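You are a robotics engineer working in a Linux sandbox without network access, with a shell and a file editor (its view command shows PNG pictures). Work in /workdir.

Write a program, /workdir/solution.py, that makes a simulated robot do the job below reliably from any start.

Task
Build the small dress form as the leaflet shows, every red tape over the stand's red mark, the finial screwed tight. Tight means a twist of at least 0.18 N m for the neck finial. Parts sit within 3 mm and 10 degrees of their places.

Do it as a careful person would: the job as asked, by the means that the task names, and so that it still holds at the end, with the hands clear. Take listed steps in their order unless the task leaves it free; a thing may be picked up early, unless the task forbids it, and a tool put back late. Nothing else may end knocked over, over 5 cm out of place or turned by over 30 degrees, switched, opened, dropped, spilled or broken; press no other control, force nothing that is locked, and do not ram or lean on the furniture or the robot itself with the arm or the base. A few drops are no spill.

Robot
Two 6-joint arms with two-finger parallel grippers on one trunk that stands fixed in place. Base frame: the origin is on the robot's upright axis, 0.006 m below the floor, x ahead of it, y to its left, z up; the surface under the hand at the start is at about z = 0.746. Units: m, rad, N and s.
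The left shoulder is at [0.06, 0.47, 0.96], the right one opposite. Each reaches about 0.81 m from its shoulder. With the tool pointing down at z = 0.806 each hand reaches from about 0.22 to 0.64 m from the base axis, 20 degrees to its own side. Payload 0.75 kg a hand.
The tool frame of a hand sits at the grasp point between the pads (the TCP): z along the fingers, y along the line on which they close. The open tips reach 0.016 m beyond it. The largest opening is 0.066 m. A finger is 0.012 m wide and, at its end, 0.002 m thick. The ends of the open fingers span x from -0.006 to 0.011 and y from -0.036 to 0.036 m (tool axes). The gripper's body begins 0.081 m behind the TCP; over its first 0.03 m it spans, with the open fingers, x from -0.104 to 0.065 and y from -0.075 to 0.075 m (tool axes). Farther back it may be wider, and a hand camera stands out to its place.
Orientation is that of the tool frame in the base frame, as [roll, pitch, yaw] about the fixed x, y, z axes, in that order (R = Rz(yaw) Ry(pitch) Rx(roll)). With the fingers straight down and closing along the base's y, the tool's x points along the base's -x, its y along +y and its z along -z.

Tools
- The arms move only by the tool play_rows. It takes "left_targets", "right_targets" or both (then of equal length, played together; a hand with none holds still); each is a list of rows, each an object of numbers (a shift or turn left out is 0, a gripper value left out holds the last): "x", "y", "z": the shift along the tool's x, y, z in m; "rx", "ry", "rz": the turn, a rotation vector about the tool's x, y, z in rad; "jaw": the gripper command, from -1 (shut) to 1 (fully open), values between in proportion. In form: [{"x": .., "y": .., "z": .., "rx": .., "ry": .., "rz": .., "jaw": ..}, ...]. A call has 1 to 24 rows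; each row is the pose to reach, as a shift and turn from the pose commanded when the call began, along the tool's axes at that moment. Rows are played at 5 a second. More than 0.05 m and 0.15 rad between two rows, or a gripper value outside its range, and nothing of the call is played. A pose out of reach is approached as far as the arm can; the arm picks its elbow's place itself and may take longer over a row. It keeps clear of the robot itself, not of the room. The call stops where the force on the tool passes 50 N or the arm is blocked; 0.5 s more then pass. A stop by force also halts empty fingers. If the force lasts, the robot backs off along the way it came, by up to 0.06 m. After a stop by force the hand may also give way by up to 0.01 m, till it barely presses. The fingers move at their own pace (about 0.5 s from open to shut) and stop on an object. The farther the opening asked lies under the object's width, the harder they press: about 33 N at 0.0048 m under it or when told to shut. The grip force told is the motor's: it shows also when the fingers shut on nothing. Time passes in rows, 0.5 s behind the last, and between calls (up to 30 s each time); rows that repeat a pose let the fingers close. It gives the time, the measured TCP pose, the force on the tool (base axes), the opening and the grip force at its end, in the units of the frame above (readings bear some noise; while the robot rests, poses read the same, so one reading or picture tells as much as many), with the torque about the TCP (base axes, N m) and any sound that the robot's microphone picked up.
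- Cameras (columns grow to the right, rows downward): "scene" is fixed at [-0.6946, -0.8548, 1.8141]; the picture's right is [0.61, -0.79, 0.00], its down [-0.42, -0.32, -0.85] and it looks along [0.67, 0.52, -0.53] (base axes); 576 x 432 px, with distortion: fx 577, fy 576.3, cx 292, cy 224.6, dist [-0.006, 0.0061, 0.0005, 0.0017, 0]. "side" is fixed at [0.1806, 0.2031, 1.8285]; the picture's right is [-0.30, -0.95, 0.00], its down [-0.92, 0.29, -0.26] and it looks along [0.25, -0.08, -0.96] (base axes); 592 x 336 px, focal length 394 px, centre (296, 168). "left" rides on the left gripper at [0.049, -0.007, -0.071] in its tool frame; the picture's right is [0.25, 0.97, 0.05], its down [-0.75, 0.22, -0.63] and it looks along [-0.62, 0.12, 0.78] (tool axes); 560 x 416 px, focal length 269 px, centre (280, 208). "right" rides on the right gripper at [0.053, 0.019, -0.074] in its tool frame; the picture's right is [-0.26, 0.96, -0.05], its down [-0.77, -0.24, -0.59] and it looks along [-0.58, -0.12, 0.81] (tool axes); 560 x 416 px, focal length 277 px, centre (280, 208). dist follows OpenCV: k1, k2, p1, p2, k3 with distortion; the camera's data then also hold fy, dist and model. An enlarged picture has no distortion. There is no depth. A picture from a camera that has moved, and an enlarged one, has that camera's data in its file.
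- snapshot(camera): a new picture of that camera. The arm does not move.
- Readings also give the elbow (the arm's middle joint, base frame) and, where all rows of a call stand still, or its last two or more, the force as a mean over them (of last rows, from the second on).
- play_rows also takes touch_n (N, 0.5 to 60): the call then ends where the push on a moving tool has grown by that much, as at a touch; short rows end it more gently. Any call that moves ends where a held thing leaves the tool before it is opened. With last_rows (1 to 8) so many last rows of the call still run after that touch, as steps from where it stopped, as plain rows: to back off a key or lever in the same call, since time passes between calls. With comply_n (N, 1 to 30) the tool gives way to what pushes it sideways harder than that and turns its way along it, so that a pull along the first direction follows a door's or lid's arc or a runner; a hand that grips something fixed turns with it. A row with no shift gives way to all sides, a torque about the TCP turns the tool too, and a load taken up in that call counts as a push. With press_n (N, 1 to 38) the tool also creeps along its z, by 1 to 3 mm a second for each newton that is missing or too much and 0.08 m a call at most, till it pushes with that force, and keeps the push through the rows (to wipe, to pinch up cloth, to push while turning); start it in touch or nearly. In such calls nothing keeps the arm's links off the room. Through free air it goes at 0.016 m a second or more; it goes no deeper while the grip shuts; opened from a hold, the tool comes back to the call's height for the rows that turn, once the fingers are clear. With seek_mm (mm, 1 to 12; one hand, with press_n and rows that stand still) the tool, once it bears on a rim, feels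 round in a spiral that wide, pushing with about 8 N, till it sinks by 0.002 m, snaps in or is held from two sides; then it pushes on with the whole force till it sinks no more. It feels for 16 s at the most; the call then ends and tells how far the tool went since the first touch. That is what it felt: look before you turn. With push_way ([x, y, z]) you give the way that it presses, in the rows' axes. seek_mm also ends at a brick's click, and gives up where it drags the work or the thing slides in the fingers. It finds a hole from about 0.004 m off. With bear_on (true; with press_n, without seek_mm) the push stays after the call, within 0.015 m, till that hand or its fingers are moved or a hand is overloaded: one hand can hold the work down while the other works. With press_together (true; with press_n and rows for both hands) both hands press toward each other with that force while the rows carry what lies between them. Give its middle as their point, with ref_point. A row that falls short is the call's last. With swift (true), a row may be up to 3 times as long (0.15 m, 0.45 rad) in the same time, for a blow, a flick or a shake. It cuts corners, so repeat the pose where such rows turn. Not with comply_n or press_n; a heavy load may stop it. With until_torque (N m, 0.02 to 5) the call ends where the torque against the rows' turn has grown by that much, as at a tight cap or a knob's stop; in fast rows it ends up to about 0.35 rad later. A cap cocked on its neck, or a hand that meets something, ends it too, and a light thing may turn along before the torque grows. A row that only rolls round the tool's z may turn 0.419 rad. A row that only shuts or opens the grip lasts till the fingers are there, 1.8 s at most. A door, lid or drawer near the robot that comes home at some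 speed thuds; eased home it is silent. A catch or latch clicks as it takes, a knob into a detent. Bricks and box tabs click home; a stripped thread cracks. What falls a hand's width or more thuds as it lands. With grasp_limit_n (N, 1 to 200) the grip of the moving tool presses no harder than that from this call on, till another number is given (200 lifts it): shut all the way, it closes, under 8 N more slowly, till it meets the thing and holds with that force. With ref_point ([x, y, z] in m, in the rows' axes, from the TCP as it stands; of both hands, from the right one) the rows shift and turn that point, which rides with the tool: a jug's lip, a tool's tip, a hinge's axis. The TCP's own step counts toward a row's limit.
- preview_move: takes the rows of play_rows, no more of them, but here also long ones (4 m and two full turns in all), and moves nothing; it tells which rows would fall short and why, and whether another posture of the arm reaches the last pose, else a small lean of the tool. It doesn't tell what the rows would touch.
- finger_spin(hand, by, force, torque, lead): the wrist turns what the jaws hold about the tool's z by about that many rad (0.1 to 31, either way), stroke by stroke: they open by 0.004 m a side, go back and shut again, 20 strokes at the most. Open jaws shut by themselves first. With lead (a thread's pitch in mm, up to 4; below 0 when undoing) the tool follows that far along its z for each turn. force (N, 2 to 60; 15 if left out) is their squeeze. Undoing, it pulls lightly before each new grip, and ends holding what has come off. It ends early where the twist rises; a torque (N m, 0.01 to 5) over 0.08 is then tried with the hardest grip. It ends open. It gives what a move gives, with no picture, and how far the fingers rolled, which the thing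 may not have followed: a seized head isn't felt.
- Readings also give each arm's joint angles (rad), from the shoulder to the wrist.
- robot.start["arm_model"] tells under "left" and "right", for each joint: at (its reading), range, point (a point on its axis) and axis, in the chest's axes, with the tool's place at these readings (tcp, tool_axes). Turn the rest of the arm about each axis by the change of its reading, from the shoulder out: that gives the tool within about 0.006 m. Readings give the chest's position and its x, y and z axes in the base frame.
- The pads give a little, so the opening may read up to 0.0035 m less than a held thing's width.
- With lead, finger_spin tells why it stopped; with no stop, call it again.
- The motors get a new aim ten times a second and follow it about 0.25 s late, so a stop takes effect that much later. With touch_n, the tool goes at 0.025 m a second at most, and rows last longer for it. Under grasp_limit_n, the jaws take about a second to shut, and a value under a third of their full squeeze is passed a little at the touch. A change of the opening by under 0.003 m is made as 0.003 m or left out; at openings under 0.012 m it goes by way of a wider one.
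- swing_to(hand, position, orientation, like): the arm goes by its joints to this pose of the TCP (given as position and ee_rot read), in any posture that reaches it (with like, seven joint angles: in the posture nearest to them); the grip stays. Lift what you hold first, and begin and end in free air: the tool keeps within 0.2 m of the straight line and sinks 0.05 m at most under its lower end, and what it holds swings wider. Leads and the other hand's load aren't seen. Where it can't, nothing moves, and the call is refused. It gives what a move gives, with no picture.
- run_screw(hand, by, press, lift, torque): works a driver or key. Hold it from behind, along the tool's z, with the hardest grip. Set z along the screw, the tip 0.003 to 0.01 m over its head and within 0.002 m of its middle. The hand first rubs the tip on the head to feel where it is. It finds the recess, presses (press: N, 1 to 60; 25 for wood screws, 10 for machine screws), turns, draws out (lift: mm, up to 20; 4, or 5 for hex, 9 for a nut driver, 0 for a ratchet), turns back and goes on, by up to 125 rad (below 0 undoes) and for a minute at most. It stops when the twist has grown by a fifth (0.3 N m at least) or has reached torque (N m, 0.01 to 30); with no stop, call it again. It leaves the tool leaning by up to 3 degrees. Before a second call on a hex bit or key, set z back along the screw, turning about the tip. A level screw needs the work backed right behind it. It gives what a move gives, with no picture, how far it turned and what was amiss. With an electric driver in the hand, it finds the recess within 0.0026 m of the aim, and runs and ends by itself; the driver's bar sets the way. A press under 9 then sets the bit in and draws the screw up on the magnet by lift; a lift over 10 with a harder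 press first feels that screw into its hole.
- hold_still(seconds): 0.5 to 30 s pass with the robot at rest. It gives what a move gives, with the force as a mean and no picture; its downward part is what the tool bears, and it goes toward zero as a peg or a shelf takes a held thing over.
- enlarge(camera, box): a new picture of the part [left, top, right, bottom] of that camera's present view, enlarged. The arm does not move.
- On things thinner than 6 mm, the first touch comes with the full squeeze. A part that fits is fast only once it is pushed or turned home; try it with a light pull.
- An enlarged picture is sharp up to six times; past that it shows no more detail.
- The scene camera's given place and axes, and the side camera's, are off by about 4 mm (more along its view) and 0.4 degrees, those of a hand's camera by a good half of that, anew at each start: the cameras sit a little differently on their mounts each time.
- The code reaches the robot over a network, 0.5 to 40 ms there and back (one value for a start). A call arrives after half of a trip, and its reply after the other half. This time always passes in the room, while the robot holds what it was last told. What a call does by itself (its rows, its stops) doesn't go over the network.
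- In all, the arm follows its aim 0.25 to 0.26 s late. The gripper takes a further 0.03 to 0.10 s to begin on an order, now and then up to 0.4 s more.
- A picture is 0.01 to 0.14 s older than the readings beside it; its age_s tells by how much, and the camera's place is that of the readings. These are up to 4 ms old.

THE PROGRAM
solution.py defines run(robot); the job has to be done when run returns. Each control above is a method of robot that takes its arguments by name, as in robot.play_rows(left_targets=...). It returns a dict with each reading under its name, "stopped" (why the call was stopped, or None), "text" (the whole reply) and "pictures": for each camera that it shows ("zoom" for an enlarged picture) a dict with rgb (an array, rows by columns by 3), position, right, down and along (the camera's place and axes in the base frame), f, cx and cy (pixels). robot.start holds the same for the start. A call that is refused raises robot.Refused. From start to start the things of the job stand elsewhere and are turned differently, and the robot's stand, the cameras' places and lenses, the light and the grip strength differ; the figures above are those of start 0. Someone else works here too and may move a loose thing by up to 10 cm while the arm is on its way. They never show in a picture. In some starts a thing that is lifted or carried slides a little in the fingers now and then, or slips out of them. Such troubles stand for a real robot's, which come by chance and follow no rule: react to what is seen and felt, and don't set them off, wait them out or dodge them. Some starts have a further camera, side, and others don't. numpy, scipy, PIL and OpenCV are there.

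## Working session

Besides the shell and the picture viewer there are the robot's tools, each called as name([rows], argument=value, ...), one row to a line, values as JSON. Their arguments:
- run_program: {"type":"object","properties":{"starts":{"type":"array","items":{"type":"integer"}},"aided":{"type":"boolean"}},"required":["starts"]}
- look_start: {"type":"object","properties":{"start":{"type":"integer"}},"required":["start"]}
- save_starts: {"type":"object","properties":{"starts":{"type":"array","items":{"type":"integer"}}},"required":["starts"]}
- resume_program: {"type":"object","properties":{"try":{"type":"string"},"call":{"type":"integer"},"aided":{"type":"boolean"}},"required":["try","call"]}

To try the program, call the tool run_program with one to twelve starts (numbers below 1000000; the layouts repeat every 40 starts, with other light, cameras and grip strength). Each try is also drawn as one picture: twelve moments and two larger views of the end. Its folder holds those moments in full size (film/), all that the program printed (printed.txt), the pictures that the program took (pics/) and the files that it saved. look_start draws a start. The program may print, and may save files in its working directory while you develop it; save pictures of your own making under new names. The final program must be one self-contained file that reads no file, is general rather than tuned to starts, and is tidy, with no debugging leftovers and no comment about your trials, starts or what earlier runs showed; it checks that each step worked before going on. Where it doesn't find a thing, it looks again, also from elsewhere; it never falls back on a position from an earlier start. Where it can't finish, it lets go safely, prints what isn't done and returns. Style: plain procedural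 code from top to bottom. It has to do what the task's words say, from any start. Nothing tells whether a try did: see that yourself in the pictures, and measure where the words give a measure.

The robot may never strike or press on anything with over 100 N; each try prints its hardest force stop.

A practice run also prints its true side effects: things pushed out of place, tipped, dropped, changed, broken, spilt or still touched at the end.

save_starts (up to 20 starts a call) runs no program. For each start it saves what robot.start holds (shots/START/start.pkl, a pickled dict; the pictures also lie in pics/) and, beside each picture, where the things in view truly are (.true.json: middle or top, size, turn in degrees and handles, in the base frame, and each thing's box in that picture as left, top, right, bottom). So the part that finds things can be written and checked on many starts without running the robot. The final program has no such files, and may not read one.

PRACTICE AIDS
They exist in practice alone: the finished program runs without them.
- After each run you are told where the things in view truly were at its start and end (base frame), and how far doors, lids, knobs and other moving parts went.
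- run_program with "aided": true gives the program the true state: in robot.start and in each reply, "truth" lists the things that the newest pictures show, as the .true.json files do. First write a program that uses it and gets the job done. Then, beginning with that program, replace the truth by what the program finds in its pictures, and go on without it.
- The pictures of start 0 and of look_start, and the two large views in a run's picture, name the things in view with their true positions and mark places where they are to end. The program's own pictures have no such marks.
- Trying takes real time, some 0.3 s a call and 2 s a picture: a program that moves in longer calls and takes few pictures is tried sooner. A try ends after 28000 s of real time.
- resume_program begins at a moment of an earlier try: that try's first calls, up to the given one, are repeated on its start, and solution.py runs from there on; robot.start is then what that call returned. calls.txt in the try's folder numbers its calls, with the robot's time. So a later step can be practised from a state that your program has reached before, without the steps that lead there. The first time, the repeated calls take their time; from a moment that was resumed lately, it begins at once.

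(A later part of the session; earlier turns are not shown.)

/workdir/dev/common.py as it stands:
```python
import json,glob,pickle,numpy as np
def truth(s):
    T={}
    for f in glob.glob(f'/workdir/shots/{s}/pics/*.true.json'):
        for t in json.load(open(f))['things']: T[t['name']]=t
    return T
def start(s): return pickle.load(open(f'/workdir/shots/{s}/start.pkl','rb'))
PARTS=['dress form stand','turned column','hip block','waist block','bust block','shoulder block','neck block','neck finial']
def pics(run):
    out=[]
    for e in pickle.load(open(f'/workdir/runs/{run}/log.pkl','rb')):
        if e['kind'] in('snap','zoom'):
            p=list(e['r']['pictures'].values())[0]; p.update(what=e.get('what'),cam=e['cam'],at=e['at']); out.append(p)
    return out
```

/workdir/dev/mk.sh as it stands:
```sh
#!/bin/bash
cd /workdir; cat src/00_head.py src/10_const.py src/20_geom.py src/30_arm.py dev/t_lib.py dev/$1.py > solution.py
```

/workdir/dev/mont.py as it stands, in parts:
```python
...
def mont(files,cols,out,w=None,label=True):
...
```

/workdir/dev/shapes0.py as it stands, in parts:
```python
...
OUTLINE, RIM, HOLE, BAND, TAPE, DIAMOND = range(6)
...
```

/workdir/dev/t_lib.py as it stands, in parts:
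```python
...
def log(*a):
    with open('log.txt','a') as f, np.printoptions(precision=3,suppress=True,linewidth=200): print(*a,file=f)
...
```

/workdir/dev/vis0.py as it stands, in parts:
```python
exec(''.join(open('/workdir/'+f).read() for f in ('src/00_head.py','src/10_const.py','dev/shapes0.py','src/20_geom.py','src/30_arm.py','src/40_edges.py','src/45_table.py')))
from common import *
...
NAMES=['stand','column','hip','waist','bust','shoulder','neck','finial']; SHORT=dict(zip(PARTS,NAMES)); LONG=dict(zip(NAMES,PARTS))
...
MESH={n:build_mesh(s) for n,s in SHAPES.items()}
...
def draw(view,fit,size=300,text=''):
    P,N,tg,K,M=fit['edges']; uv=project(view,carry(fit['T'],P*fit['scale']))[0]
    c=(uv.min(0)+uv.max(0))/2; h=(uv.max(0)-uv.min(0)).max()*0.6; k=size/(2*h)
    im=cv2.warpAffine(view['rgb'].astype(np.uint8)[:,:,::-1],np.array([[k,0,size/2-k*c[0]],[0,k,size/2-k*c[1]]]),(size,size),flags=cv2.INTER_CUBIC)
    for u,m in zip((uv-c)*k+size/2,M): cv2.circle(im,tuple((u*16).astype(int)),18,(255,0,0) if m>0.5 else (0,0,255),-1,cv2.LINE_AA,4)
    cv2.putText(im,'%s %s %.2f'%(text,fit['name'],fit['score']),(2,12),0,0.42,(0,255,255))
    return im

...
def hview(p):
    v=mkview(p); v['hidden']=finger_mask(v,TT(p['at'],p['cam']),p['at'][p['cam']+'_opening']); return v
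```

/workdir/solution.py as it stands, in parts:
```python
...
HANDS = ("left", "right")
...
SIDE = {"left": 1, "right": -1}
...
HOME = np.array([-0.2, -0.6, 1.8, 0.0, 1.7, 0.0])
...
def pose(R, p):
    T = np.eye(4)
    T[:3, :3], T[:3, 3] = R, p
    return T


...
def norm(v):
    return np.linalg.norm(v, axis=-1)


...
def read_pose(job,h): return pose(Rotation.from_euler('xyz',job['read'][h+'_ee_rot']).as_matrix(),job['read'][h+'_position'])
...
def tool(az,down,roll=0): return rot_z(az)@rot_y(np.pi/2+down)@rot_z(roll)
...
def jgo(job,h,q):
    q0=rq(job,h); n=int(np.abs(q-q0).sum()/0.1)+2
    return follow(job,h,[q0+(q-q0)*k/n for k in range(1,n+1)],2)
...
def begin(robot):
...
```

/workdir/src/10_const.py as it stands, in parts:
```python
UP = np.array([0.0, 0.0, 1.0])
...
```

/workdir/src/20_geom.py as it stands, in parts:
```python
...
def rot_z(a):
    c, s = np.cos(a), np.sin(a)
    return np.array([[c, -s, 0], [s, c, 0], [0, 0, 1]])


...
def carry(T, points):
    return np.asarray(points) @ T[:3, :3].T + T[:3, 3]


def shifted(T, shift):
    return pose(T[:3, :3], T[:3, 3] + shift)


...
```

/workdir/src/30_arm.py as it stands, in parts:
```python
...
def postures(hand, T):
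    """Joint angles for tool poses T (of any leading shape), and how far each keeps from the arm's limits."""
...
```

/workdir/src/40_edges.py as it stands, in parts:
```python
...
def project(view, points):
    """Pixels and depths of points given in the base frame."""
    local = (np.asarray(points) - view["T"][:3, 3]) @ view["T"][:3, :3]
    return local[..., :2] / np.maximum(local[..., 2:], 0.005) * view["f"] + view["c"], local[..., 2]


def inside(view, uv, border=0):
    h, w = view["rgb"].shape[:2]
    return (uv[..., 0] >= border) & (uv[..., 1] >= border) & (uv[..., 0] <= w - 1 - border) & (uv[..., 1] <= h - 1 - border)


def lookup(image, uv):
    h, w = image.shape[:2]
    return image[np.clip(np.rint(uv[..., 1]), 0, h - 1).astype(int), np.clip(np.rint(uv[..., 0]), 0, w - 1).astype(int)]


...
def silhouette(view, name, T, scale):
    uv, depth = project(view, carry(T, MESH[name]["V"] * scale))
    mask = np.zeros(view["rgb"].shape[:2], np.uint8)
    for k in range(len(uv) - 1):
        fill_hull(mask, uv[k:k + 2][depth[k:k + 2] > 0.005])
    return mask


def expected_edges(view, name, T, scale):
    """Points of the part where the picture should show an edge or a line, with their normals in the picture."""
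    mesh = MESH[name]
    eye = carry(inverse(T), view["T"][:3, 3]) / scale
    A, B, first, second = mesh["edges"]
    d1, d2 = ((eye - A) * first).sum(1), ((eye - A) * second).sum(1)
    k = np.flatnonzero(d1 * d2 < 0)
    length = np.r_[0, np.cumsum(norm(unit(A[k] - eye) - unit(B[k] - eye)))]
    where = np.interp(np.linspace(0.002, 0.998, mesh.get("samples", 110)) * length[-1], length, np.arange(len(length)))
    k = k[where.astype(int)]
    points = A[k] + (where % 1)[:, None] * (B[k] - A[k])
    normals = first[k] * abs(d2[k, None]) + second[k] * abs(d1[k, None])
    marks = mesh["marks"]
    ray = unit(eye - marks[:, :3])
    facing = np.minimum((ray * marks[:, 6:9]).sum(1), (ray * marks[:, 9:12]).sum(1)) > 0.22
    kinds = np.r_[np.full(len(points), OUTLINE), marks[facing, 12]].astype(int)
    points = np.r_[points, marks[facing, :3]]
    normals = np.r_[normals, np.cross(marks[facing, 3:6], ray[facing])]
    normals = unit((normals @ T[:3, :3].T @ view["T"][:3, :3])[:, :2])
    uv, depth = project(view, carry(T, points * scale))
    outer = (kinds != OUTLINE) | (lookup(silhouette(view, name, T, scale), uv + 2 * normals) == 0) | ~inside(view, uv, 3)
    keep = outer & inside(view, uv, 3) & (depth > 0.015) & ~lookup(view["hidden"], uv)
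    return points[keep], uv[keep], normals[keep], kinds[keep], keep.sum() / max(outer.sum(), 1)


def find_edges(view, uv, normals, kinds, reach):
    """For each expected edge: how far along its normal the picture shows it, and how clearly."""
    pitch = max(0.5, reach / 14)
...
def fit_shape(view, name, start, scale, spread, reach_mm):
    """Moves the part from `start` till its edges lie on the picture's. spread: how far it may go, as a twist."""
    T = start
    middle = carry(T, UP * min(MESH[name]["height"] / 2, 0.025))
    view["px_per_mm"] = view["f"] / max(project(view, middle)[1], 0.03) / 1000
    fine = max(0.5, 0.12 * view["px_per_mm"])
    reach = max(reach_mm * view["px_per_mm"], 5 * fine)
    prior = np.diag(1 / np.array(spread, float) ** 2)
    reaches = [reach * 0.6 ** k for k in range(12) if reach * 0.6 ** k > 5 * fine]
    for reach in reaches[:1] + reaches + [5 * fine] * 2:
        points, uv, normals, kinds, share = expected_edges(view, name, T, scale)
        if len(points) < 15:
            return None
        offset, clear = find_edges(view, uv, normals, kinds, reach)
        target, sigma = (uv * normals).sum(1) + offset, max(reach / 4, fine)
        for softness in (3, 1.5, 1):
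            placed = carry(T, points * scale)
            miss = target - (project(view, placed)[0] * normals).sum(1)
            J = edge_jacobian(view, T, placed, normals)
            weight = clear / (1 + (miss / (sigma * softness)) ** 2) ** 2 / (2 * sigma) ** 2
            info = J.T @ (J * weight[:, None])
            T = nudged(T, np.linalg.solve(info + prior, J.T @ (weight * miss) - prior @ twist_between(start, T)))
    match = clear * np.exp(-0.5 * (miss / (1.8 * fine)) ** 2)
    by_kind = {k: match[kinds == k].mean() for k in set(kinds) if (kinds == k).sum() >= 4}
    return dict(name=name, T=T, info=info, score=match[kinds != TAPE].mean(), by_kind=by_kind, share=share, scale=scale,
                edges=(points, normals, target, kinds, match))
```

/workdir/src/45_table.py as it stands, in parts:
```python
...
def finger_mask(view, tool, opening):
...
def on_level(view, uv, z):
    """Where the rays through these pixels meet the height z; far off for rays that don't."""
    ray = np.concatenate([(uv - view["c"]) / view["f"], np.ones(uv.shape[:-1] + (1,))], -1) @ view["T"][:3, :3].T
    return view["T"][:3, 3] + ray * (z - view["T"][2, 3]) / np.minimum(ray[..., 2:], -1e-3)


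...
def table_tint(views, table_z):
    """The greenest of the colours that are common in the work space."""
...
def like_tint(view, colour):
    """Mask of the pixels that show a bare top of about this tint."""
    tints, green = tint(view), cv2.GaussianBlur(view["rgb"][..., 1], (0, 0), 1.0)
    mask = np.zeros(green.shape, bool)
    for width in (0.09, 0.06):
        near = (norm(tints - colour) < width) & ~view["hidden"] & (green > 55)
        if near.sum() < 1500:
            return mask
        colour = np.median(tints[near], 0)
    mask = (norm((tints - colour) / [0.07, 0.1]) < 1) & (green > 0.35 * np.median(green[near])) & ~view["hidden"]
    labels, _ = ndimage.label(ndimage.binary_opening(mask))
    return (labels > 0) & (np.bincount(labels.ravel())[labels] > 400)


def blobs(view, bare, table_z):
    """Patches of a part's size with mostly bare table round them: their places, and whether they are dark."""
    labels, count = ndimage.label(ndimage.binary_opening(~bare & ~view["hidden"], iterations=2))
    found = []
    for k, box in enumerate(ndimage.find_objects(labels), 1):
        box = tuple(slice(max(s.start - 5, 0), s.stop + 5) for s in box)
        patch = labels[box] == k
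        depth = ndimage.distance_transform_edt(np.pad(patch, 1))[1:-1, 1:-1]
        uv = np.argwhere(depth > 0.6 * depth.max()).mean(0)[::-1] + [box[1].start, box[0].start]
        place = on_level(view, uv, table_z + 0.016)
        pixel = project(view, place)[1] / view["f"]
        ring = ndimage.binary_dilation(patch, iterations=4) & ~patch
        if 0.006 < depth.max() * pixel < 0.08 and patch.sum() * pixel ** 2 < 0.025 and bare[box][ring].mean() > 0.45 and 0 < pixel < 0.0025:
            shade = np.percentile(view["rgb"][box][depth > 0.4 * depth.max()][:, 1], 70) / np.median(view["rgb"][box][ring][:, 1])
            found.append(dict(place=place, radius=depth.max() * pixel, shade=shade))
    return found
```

View /workdir/dev/m.png

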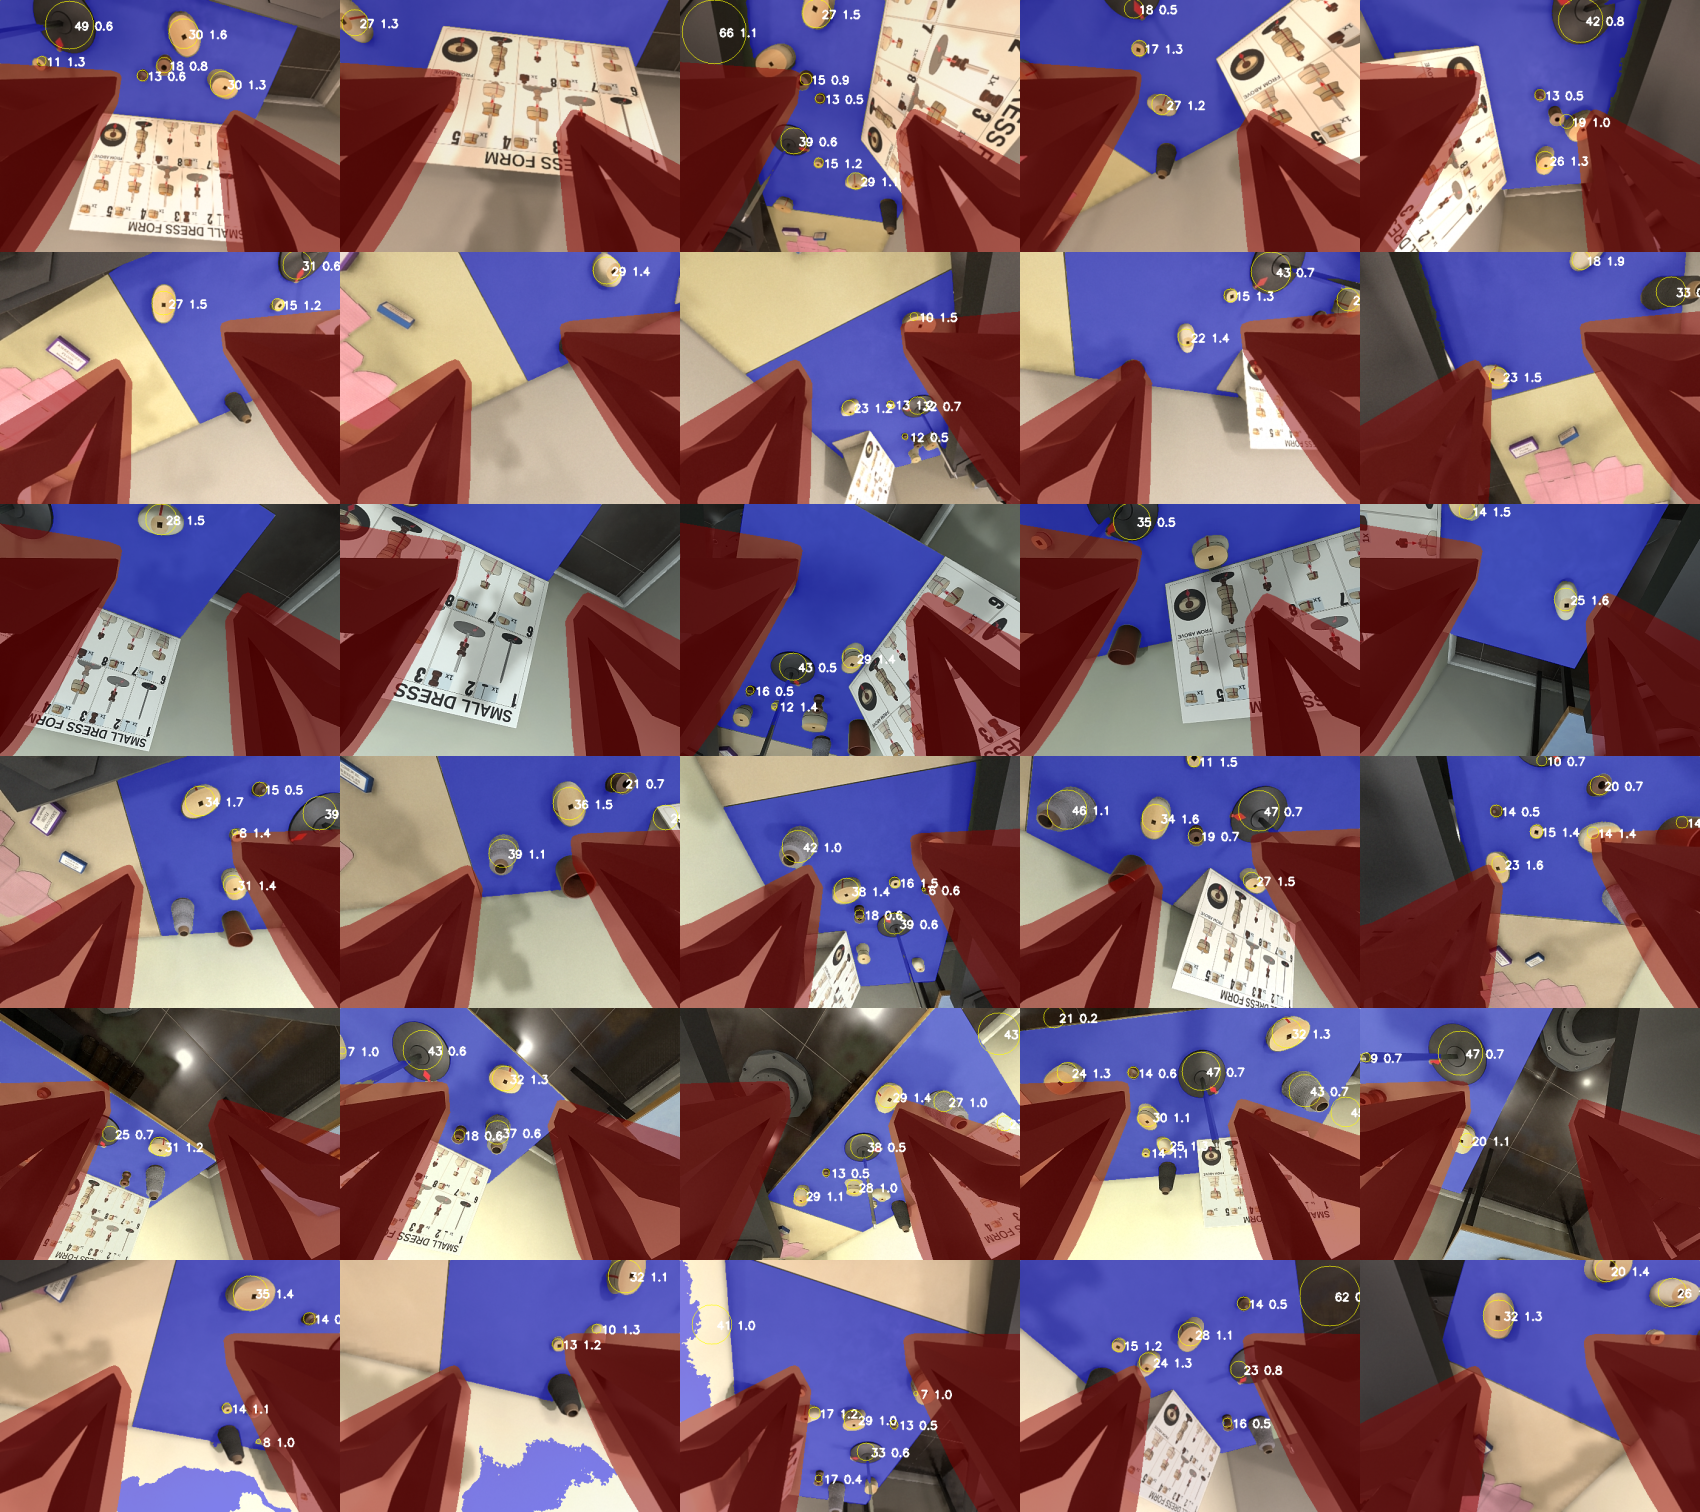

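```bash
cd /workdir && python3 - <<'EOF'
s=open('src/45_table.py').read()
s=s[:s.index('def blobs')]
s=s.replace("""    mask = (norm((tints - colour) / [0.07, 0.1]) < 1) & (green > 0.35 * np.median(green[near])) & ~view["hidden"]
""","""    shade = green / np.median(green[near])
    mask = (norm((tints - colour) / [0.07, 0.1]) < 1) & (shade > 0.35) & (shade < 1.6) & usable
""")
s=s.replace("""    mask = np.zeros(green.shape, bool)
""","""    usable = ~view["hidden"] & (view["rgb"][..., 0] < 245)
""").replace("""& ~view["hidden"] & (green > 55)
        if near.sum() < 1500:
            return mask""","""& usable & (green > 55)
        if near.sum() < 1500:
            return np.zeros(green.shape, bool)""")
s+='''def blobs(view, bare, table_z):
    """Patches of a part's size with much bare table round them, the largest first."""
    depth = cv2.distanceTransform(np.pad(~bare & ~view["hidden"], 1).astype(np.uint8), cv2.DIST_L2, 5)[1:-1, 1:-1]
    smooth = cv2.GaussianBlur(depth, (0, 0), 3)
    peaks = np.argwhere((smooth == ndimage.maximum_filter(smooth, 7)) & (depth > 4))[:, ::-1]
    angles = np.arange(24) * np.pi / 12
    circle = np.c_[np.cos(angles), np.sin(angles)]
    found = []
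    for uv in sorted(peaks, key=lambda uv: -lookup(depth, uv)):
        place = on_level(view, uv, table_z + 0.016)
        pixel, size = project(view, place)[1] / view["f"], lookup(depth, uv)
        ring = uv + circle * (1.45 * size + 3)
        free = lookup(bare, ring)
        if 0.008 < size * pixel < 0.08 and pixel < 0.0022 and free.mean() > 0.4 and all(norm(uv - b["uv"]) > b["size"] for b in found):
            shade = np.median(lookup(view["rgb"], uv + circle * size * 0.55)[:, 1]) / np.median(lookup(view["rgb"], ring[free])[:, 1])
            found.append(dict(uv=uv, size=size, place=place, radius=size * pixel, shade=shade))
    return found
'''
open('src/45_table.py','w').write(s)
EOF
cat > dev/t5.py <<'EOF'
SURVEY=[(0.22,0.40,0,95),(0.33,0.30,0,75),(0.33,0.36,-90,85),(0.36,0.17,-150,100),(0.34,0.10,-30,80),(0.38,0.15,80,100)]
def run(robot):
    job=begin(robot); out=[]
    def snap(c,what,box=None):
        r=robot.enlarge(camera=c,box=box) if box else robot.snapshot(camera=c); p=list(r['pictures'].values())[0]
        p.update(what=what,cam=c,at={k:v for k,v in job['read'].items() if k not in('pictures','truth')}); out.append(p)
        R=Rotation.from_matrix(np.c_[p['right'],p['down'],p['along']]).as_matrix()
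        v=dict(T=pose(R,p['position']),f=p['f'],c=np.array([p['cx'],p['cy']])-0.5,rgb=p['rgb'].astype(np.float32))
        v['hidden']=finger_mask(v,read_pose(job,c),0.066); return v
    for h in HANDS:
        V=[]
        for x,y,az,dn in SURVEY:
            q,room=postures(h,pose(tool(np.radians(az*SIDE[h]),np.radians(dn)),[x,y*SIDE[h],1.10])); assert room>0
            jgo(job,h,q); v=snap(h,'survey'); V.append(v)
            for b in blobs(v,like_tint(v,table_tint(V,0.742)),0.742):
                hh=max(35,(0.085 if b['shade']<0.9 and b['radius']>0.022 else 0.058 if b['radius']>0.02 else 0.04)*b['size']/b['radius']); hw=hh*560/416
                u=np.clip(b['uv'][0],hw,559-hw); w=np.clip(b['uv'][1],hh,415-hh); snap(h,b,[int(k) for k in(u-hw,w-hh,u+hw,w+hh)])
        jgo(job,h,HOME)
    pickle.dump(out,open('pics.pkl','wb'))
EOF
sed -i 's#src/30_arm.py#src/30_arm.py dev/shapes0.py src/40_edges.py src/45_table.py#' dev/mk.sh; dev/mk.sh t5; python3 -c "
exec(open('solution.py').read())
for x,y,az,dn in SURVEY: print(postures('left',pose(tool(np.radians(az),np.radians(dn)),[x,y,1.10])))"; df -h /workdir | tail -1
```

```text
(array([ 0.37582298, -0.54572908,  1.94364406,  0.0330555 ,  1.82474828,
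        0.38283051]), np.float64(0.3042517248496384))
(array([ 0.66161472, -0.26797584,  1.7458549 , -0.16074566,  1.45684433,
        0.66331806]), np.float64(0.6721556700235998))
(array([ 0.33037547, -0.23750179,  1.6968985 ,  0.08282008,  1.65353911,
       -1.23238866]), np.float64(0.4754608857630421))
(array([ 0.86588089,  0.21414567,  1.16829303, -0.1737265 ,  1.72504921,
       -1.78180476]), np.float64(0.4039507907072358))
(array([ 0.95418476,  0.27673489,  1.07788039, -0.07266378,  1.62794495,
        0.42065062]), np.float64(0.5010550464557784))
(array([0.71983723, 0.2822261 , 1.06976486, 0.15021799, 1.69697673,
       2.14195875]), np.float64(0.43202326581787603))
/dev/vda        252G  2.4G   79G   3% /
```

```bash
cd /workdir && ls runs | tail -4 && tail -22 solution.py | head -5
```

```text
011_start1005
011_start48
012_start36
013_start37
    play(job,h,[job['aim'][h]],jaw=1); G=read_pose(job,h); line(job,h,shifted(G,-G[:3,2]*0.07)); t=show(job,n,'released'); show(job,'stand'); robot.snapshot(camera=h)
    G=read_pose(job,h); line(job,h,raised(G,max(0.01,1.04-G[2,3])),0.02)
    return t['foot_top_z'][1]-S[2,3]
SURVEY=[(0.22,0.40,0,95),(0.33,0.30,0,75),(0.33,0.36,-90,85),(0.36,0.17,-150,100),(0.34,0.10,-30,80),(0.38,0.15,80,100)]
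def run(robot):
```

run_program(starts=[36,9,10,13,19,28], aided=true)

```text
start 36: the program ran to its end; ended at 118 s after 100 calls; force stops 0; side effects: none; picture: runs/014_start36/film.png
truly, at the start (base frame, m): dress form stand middle [0.369, 0.17, 0.865], turned 179.0 degrees; turned column middle [0.481, 0.032, 0.768], turned -107.0 degrees; hip block middle [0.238, 0.412, 0.768], turned -105.0 degrees; waist block middle [0.383, 0.319, 0.766], turned -107.0 degrees; bust block middle [0.501, -0.045, 0.765], turned 113.0 degrees; shoulder block middle [0.553, 0.123, 0.762], turned 4.0 degrees; neck block middle [0.269, 0.011, 0.756], turned 176.0 degrees; neck finial middle [0.267, 0.176, 0.76], turned -133.0 degrees; dress form leaflet middle [0.634, 0.424, 0.881], turned -82.0 degrees; grey thread cone middle [0.668, 0.037, 0.807], turned 157.0 degrees
truly, at the end (base frame, m): dress form stand middle [0.369, 0.17, 0.865], turned 179.0 degrees; turned column middle [0.481, 0.032, 0.768], turned -107.0 degrees; hip block middle [0.238, 0.412, 0.768], turned -105.0 degrees; waist block middle [0.383, 0.319, 0.766], turned -107.0 degrees; bust block middle [0.501, -0.045, 0.765], turned 113.0 degrees; shoulder block middle [0.553, 0.123, 0.762], turned 4.0 degrees; neck block middle [0.269, 0.011, 0.756], turned 176.0 degrees; neck finial middle [0.267, 0.176, 0.76], turned -133.0 degrees; floss box middle [0.368, -0.498, 0.756], turned 8.0 degrees
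truly, parts that move: pink mailer left front ear turns from 90 (shut) to 0 (open) degrees: -0 at the start, -0 to -0 on the way, -0 at the end; pink mailer left inner wall turns from 90 (shut) to 0 (open) degrees: 0 at the start, 0 to 0 on the way, 0 at the end; pink mailer left wall top turns from 90 (shut) to 0 (open) degrees: 0 at the start, 0 to 0 on the way, 0 at the end

start 9: the program ran to its end; ended at 122 s after 100 calls; force stops 0; side effects: none; picture: runs/014_start9/film.png
truly, at the start (base frame, m): dress form stand middle [0.517, 0.113, 0.861], turned 95.0 degrees; turned column middle [0.733, 0.185, 0.754], turned -1.0 degrees; hip block middle [0.301, -0.148, 0.754], turned 78.0 degrees; waist block middle [0.512, -0.083, 0.752], turned -6.0 degrees; bust block middle [0.548, 0.31, 0.75], turned -109.0 degrees; shoulder block middle [0.639, -0.142, 0.748], turned -12.0 degrees; neck block middle [0.622, -0.223, 0.74], turned -6.0 degrees; neck finial middle [0.399, -0.015, 0.745], turned -36.0 degrees; grey thread cone middle [0.698, 0.301, 0.792], turned -49.0 degrees
truly, at the end (base frame, m): dress form stand middle [0.517, 0.113, 0.861], turned 95.0 degrees; turned column middle [0.733, 0.185, 0.754], turned -1.0 degrees; hip block middle [0.301, -0.148, 0.754], turned 78.0 degrees; waist block middle [0.512, -0.083, 0.752], turned -6.0 degrees; bust block middle [0.548, 0.31, 0.75], turned -109.0 degrees; shoulder block middle [0.639, -0.142, 0.748], turned -12.0 degrees; neck block middle [0.622, -0.223, 0.74], turned -6.0 degrees; neck finial middle [0.399, -0.015, 0.745], turned -36.0 degrees; needle box middle [0.18, -0.504, 0.739], turned -59.0 degrees; pink mailer left inner wall middle [0.127, -0.547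, 0.732], turned to 0.0 degrees (shut 90.0, open 0.0)
truly, parts that move: pink mailer left inner wall turns from 90 (shut) to 0 (open) degrees: 0 at the start, 0 to 0 on the way, 0 at the end

start 10: the program ran to its end; ended at 112 s after 82 calls; force stops 0; side effects: none; picture: runs/014_start10/film.png
truly, at the start (base frame, m): dress form stand middle [0.334, 0.181, 0.865], turned 43.0 degrees; turned column middle [0.192, 0.107, 0.764], turned 21.0 degrees; hip block middle [0.611, -0.144, 0.764], turned -127.0 degrees; waist block middle [0.363, 0.071, 0.762], turned -9.0 degrees; bust block middle [0.525, -0.039, 0.761], turned -160.0 degrees; shoulder block middle [0.288, 0.37, 0.758], turned 71.0 degrees; neck block middle [0.535, 0.154, 0.751], turned -146.0 degrees; neck finial middle [0.207, 0.221, 0.756], turned -58.0 degrees; floss box middle [0.598, -0.434, 0.752], turned 10.0 degrees; dress form leaflet middle [0.464, 0.469, 0.877], turned -56.0 degrees
truly, at the end (base frame, m): dress form stand middle [0.334, 0.181, 0.865], turned 43.0 degrees; turned column middle [0.192, 0.107, 0.764], turned 21.0 degrees; hip block middle [0.611, -0.144, 0.764], turned -127.0 degrees; waist block middle [0.363, 0.071, 0.762], turned -9.0 degrees; bust block middle [0.525, -0.039, 0.761], turned -160.0 degrees; shoulder block middle [0.288, 0.37, 0.758], turned 71.0 degrees; neck block middle [0.535, 0.154, 0.751], turned -146.0 degrees; neck finial middle [0.207, 0.221, 0.756], turned -58.0 degrees; dress form leaflet middle [0.464, 0.469, 0.877], turned -56.0 degrees

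start 13: the program ran to its end; ended at 110 s after 90 calls; force stops 0; side effects: none; picture: runs/014_start13/film.png
truly, at the start (base frame, m): dress form stand middle [0.279, 0.12, 0.87], turned 2.0 degrees; turned column middle [0.194, 0.27, 0.771], turned -161.0 degrees; hip block middle [0.392, 0.044, 0.771], turned 89.0 degrees; waist block middle [0.306, -0.264, 0.769], turned 71.0 degrees; bust block middle [0.367, 0.241, 0.768], turned -75.0 degrees; shoulder block middle [0.268, 0.381, 0.765], turned -103.0 degrees; neck block middle [0.371, -0.163, 0.758], turned -92.0 degrees; neck finial middle [0.273, 0.023, 0.763], turned -13.0 degrees; floss box middle [0.302, -0.536, 0.758], turned 28.0 degrees; needle box middle [0.463, -0.564, 0.757], turned 24.0 degrees; pink mailer left inner wall middle [0.388, -0.66, 0.751], turned to 0.0 degrees (shut 90.0, open 0.0); dress form leaflet middle [0.58, 0.323, 0.89], turned -83.0 degrees; pink mailer left wall top middle [0.392, -0.697, 0.751], turned to 0.0 degrees (shut 90.0, open 0.0); pink mailer left outer wall middle [0.396, -0.734, 0.751], turned to -0.0 degrees (shut 90.0, open 0.0); pink mailer left back ear middle [0.489, -0.735, 0.751], turned to 0.0 degrees (shut 90.0, open 0.0); pink mailer left front ear middle [0.306, -0.756, 0.751], turned to -0.0 degrees (shut 90.0, open 0.0)
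truly, at the end (base frame, m): dress form stand middle [0.279, 0.12, 0.87], turned 2.0 degrees; turned column middle [0.194, 0.27, 0.771], turned -161.0 degrees; hip block middle [0.392, 0.044, 0.771], turned 89.0 degrees; waist block middle [0.306, -0.264, 0.769], turned 71.0 degrees; bust block middle [0.367, 0.241, 0.768], turned -75.0 degrees; shoulder block middle [0.268, 0.381, 0.765], turned -103.0 degrees; neck block middle [0.371, -0.163, 0.758], turned -92.0 degrees; neck finial middle [0.273, 0.023, 0.763], turned -13.0 degrees; floss box middle [0.302, -0.536, 0.758], turned 28.0 degrees
truly, parts that move: pink mailer left inner wall turns from 90 (shut) to 0 (open) degrees: 0 at the start, 0 to 0 on the way, 0 at the end; pink mailer left wall top turns from 90 (shut) to 0 (open) degrees: 0 at the start, 0 to 0 on the way, 0 at the end; pink mailer left outer wall turns from 90 (shut) to 0 (open) degrees: -0 at the start, -0 to -0 on the way, -0 at the end; pink mailer left back ear turns from 90 (shut) to 0 (open) degrees: 0 at the start, 0 to 0 on the way, 0 at the end; pink mailer left front ear turns from 90 (shut) to 0 (open) degrees: -0 at the start, -0 to -0 on the way, -0 at the end

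start 19: the program ran to its end; ended at 119 s after 98 calls; force stops 0; side effects: none; picture: runs/014_start19/film.png
truly, at the start (base frame, m): dress form stand middle [0.382, 0.086, 0.855], turned 172.0 degrees; turned column middle [0.511, -0.048, 0.759], turned -34.0 degrees; hip block middle [0.386, -0.262, 0.759], turned 65.0 degrees; waist block middle [0.447, 0.353, 0.757], turned 38.0 degrees; bust block middle [0.404, 0.247, 0.755], turned 144.0 degrees; shoulder block middle [0.623, -0.091, 0.753], turned -89.0 degrees; neck block middle [0.362, -0.075, 0.746], turned 30.0 degrees; neck finial middle [0.226, 0.162, 0.751], turned 83.0 degrees; dress form leaflet middle [0.635, 0.254, 0.878], turned -99.0 degrees
truly, at the end (base frame, m): dress form stand middle [0.382, 0.086, 0.855], turned 172.0 degrees; turned column middle [0.511, -0.048, 0.759], turned -34.0 degrees; hip block middle [0.386, -0.262, 0.759], turned 65.0 degrees; waist block middle [0.447, 0.353, 0.757], turned 38.0 degrees; bust block middle [0.404, 0.247, 0.755], turned 144.0 degrees; shoulder block middle [0.623, -0.091, 0.753], turned -89.0 degrees; neck block middle [0.362, -0.075, 0.746], turned 30.0 degrees; neck finial middle [0.226, 0.162, 0.751], turned 83.0 degrees

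start 28: the program ran to its end; ended at 119 s after 105 calls; force stops 0; side effects: none; picture: runs/014_start28/film.png
truly, at the start (base frame, m): dress form stand middle [0.445, 0.11, 0.854], turned 140.0 degrees; turned column middle [0.232, 0.114, 0.753], turned -23.0 degrees; hip block middle [0.297, -0.222, 0.753], turned 25.0 degrees; waist block middle [0.477, 0.313, 0.751], turned 138.0 degrees; bust block middle [0.563, 0.048, 0.75], turned -107.0 degrees; shoulder block middle [0.356, 0.32, 0.747], turned 64.0 degrees; neck block middle [0.413, 0.256, 0.74], turned 126.0 degrees; neck finial middle [0.457, -0.067, 0.745], turned -123.0 degrees
truly, at the end (base frame, m): dress form stand middle [0.445, 0.11, 0.854], turned 140.0 degrees; turned column middle [0.232, 0.114, 0.753], turned -23.0 degrees; hip block middle [0.297, -0.222, 0.753], turned 25.0 degrees; waist block middle [0.477, 0.313, 0.751], turned 138.0 degrees; bust block middle [0.563, 0.048, 0.75], turned -107.0 degrees; shoulder block middle [0.356, 0.32, 0.747], turned 64.0 degrees; neck block middle [0.413, 0.256, 0.74], turned 126.0 degrees; neck finial middle [0.457, -0.067, 0.745], turned -123.0 degrees; needle box middle [0.298, -0.434, 0.739], turned 47.0 degrees; pink mailer left inner wall middle [0.249, -0.571, 0.732], turned to 0.0 degrees (shut 90.0, open 0.0); pink mailer left wall top middle [0.243, -0.608, 0.732], turned to 0.0 degrees (shut 90.0, open 0.0); black thread cone middle [0.493, 0.517, 0.792], turned 57.0 degrees; floss box middle [0.178, -0.398, 0.74], turned 31.0 degrees
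truly, parts that move: pink mailer left inner wall turns from 90 (shut) to 0 (open) degrees: 0 at the start, 0 to 0 on the way, 0 at the end; pink mailer left wall top turns from 90 (shut) to 0 (open) degrees: 0 at the start, 0 to 0 on the way, 0 at the end; pink mailer left outer wall turns from 90 (shut) to 0 (open) degrees: -0 at the start, -0 to -0 on the way, -0 at the end
```

```bash
cd /workdir && python3 - <<'EOF'
s=open('src/40_edges.py').read()
s=s.replace('''    outer = (kinds != OUTLINE) | (lookup(silhouette(view, name, T, scale), uv + 2 * normals) == 0) | ~inside(view, uv, 3)
    keep = outer & inside(view, uv, 3) & (depth > 0.015) & ~lookup(view["hidden"], uv)
    return points[keep], uv[keep], normals[keep], kinds[keep], keep.sum() / max(outer.sum(), 1)
''','''    outer = (kinds != OUTLINE) | (lookup(silhouette(view, name, T, scale), uv + 2 * normals) == 0) | ~inside(view, uv, 3)
    return [a[outer & (depth > 0.015)] for a in (points, uv, normals, kinds)]


def visible(view, uv):
    return inside(view, uv, 3) & ~lookup(view["hidden"], uv)
''')
s=s.replace('''        points, uv, normals, kinds, share = expected_edges(view, name, T, scale)
        if len(points) < 15:
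            return None
''','''        edges = expected_edges(view, name, T, scale)
        shown = visible(view, edges[1])
        if shown.sum() < 15:
            return None
        points, uv, normals, kinds = (a[shown] for a in edges)
''').replace("share=share,","share=shown.mean(),")
s+='''
def edge_responses(view, shrink, border):
    """For eight directions: how clearly the shrunk picture shows an edge across that direction."""
    small = cv2.resize(view["rgb"], None, fx=1 / shrink, fy=1 / shrink, interpolation=cv2.INTER_AREA)
    light = np.log(cv2.GaussianBlur(small, (0, 0), 0.6) + 25) @ np.float32([[0.12, 1, 0], [0.12, -1, -0.5], [0.12, 0, 0.5]])
    slope = cv2.Sobel(light, cv2.CV_32F, 1, 0) + 1j * cv2.Sobel(light, cv2.CV_32F, 0, 1)
    doubled = (slope ** 2).sum(2)
    clear = np.clip((np.sqrt(abs(doubled)) - 0.06) / 0.2, 0, 1)
    hidden = cv2.resize(view["hidden"].astype(np.uint8), small.shape[1::-1]) > 0
    maps = []
    for k in range(8):
        match = (clear * np.cos(np.angle(doubled) / 2 - k * np.pi / 8) ** 8).astype(np.float32)
        match = 0.3 * match + 0.7 * cv2.dilate(match, cv2.getStructuringElement(cv2.MORPH_CROSS, (3, 3)))
        maps.append(np.pad(np.where(hidden, 0.35, match), border, constant_values=0.35))
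    return np.array(maps, np.float32)


def search_shapes(view, guesses, scale, radius, zooms=(1.0,)):
    """Slides each guess (name, pose) over the picture by up to `radius`. Gives (score, name, pose), the best first."""
    eye, distance = view["T"][:3, 3], project(view, guesses[0][1][:3, 3])[1]
    cell = max(0.0009, min(MESH[name]["radius"] for name, _ in guesses) / 30)
    shrink = max(1.0, cell * view["f"] / distance)
    reach = int(radius * view["f"] / distance / shrink) + 1
    maps = edge_responses(view, shrink, 2 * reach + 1)
    windows = np.lib.stride_tricks.sliding_window_view(maps, (2 * reach + 1,) * 2, axis=(1, 2))
    results = []
    for name, T in guesses:
        _, uv, normals, kinds = expected_edges(view, name, T, scale)
        uv, normals = uv[kinds != TAPE], normals[kinds != TAPE]
        way = np.rint(np.arctan2(normals[:, 1], normals[:, 0]) * 8 / np.pi).astype(int) % 8
        middle = carry(T, UP * min(MESH[name]["height"] / 2, 0.02))
        centre, depth = project(view, middle)
        best = (0, name, T)
        for zoom in zooms if len(uv) > 15 else ():
            at = np.rint((centre + (uv - centre) * zoom + 0.5) / shrink - 0.5).astype(int) + reach + 1
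            at = np.clip(at, 0, np.array(windows.shape[2:0:-1]) - 1)
            _, score, _, where = cv2.minMaxLoc(windows[way, at[:, 1], at[:, 0]].mean(0))
            if score > best[0]:
                ray = np.r_[(centre + (np.array(where) - reach) * shrink - view["c"]) / view["f"], 1]
                best = (score, name, shifted(T, eye + view["T"][:3, :3] @ ray * depth / zoom - middle))
        results.append(best)
    return sorted(results, key=lambda r: -r[0])
'''
open('src/40_edges.py','w').write(s)
EOF
cd dev && cat > rec.py <<'EOF'
from vis0 import *
import sys,time
ims=[]; out={}
def turns(n): return [0] if n in('column','finial') else np.arange(6)*np.pi/12 if n=='neck' else np.arange(24)*np.pi/12
for s in map(int,sys.argv[1:]):
    P=pickle.load(open(f'../runs/014_start{s}/pics.pkl','rb')); T=truth(s); t=time.time(); out[s]=[]
    for p in P:
        b=p['what']
        if b=='survey': continue
        v=hview(p); big=b['radius']>0.02; names=[]
        if b['shade']<1.0: names+=(['stand'] if big else [])+(['column','finial'] if b['radius']<0.026 else [])
        if b['shade']>0.8: names+=(['hip','waist','bust','shoulder'] if b['radius']>0.016 else [])+(['neck'] if b['radius']<0.021 else [])
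        R=search_shapes(v,[(n,pose(rot_z(a),b['place']-UP*0.016)) for n in names for a in turns(n)],1.0,0.035 if 'stand' in names else 0.02,(.86,.91,.955,1,1.05,1.1,1.16))
        F=[fit_shape(v,n,X,1.0,[.02,.02,.02,.06,.06,.3],2.5) for _,n,X in R[:5]]; F=sorted([f for f in F if f],key=lambda f:-f['score'])
        if not F: continue
        f=F[0]; tn=min(NAMES,key=lambda n:norm(np.array(T[LONG[n]]['centre'][:2])-b['place'][:2])); d=norm(np.array(T[LONG[tn]]['centre'][:2])-b['place'][:2])
        if d>0.07: tn='none'
        out[s].append((p,f,tn))
        if tn!=f['name'] or f['score']<0.6: ims.append(draw(v,f,200,'%s %.2f'%(tn[:4],R[0][0])))
    print(s,time.time()-t,' '.join('%s%s:%.2f'%(f['name'][:3],'' if tn==f['name'] else '!',f['score']) for _,f,tn in out[s]))
pickle.dump(out,open('rec.pkl','wb')); mont(ims[:48],8,'m.png')
EOF
python3 rec.py 36 9 10
```

```text
36 6.574321985244751 hip:0.71 wai:0.96 fin:0.93 wai:0.99 sho:0.91 col:0.75 sta:0.83 wai:0.94 bus:0.82 fin:0.92 col:0.99 nec!:0.23 nec:0.84 col:0.99 sta:0.88 bus!:0.67 bus:0.91 sho:0.91 col:0.97 fin:0.94 nec:0.91 nec!:0.18 sta!:0.11 bus:0.93 fin!:0.20 sho:0.92 col:0.98 fin!:0.30 sta:0.51 fin!:0.31 sho:0.93 wai:0.98 col:0.96 hip:0.59 fin:0.95 bus:0.92 sta!:0.42 col:0.98 fin!:0.27 bus:0.90 sta!:0.18 hip!:0.16 bus:0.90 fin!:0.37 col:0.98 nec:0.87 sta:0.79 bus:0.92 sta!:0.09 sta!:0.10 sta!:0.45 fin:0.95 col:0.98 bus:0.90
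9 7.297528028488159 bus:0.89 sta:0.95 wai:0.95 bus:0.86 sta!:0.10 fin:0.95 col:0.99 sta!:0.12 bus:0.91 sta:0.99 col:0.99 col:0.99 fin:0.98 sta:0.94 wai:0.95 sho:0.90 nec!:0.87 fin:0.92 sta:0.81 hip:0.83 bus:0.84 sta!:0.17 wai:0.95 sho:0.90 fin:0.95 fin!:0.60 sta:0.78 bus:0.89 hip:0.82 wai:0.93 sta!:0.11 fin!:0.58 fin!:0.27 sta!:0.08 hip:0.80 sta:0.80 sta!:0.11 nec:0.87 fin:0.98 sta:0.81 hip:0.89 wai:0.97 bus:0.81 fin:0.95 sta:0.89 wai:0.94 sho:0.95 fin:0.95 nec:0.87 col:0.98 col:0.99 wai:0.94 hip:0.92 sho:0.93
10 5.862320184707642 sta:0.84 sho:0.93 bus:0.77 nec:0.88 sta:0.75 sho:0.92 bus:0.85 wai:0.72 fin!:0.41 sta:0.74 hip:0.82 bus:0.84 wai:0.97 sho:0.92 fin!:0.20 nec:0.89 sta!:0.20 bus:0.86 hip:0.88 sta!:0.10 nec!:0.33 nec:0.86 sta:0.72 wai:0.76 sho:0.92 nec:0.91 bus:0.90 bus:0.92 sta!:0.45 bus:0.91 nec:0.93 fin:0.93 sta:0.67 wai:0.96 hip:0.85 bus:0.88 hip:0.86
```

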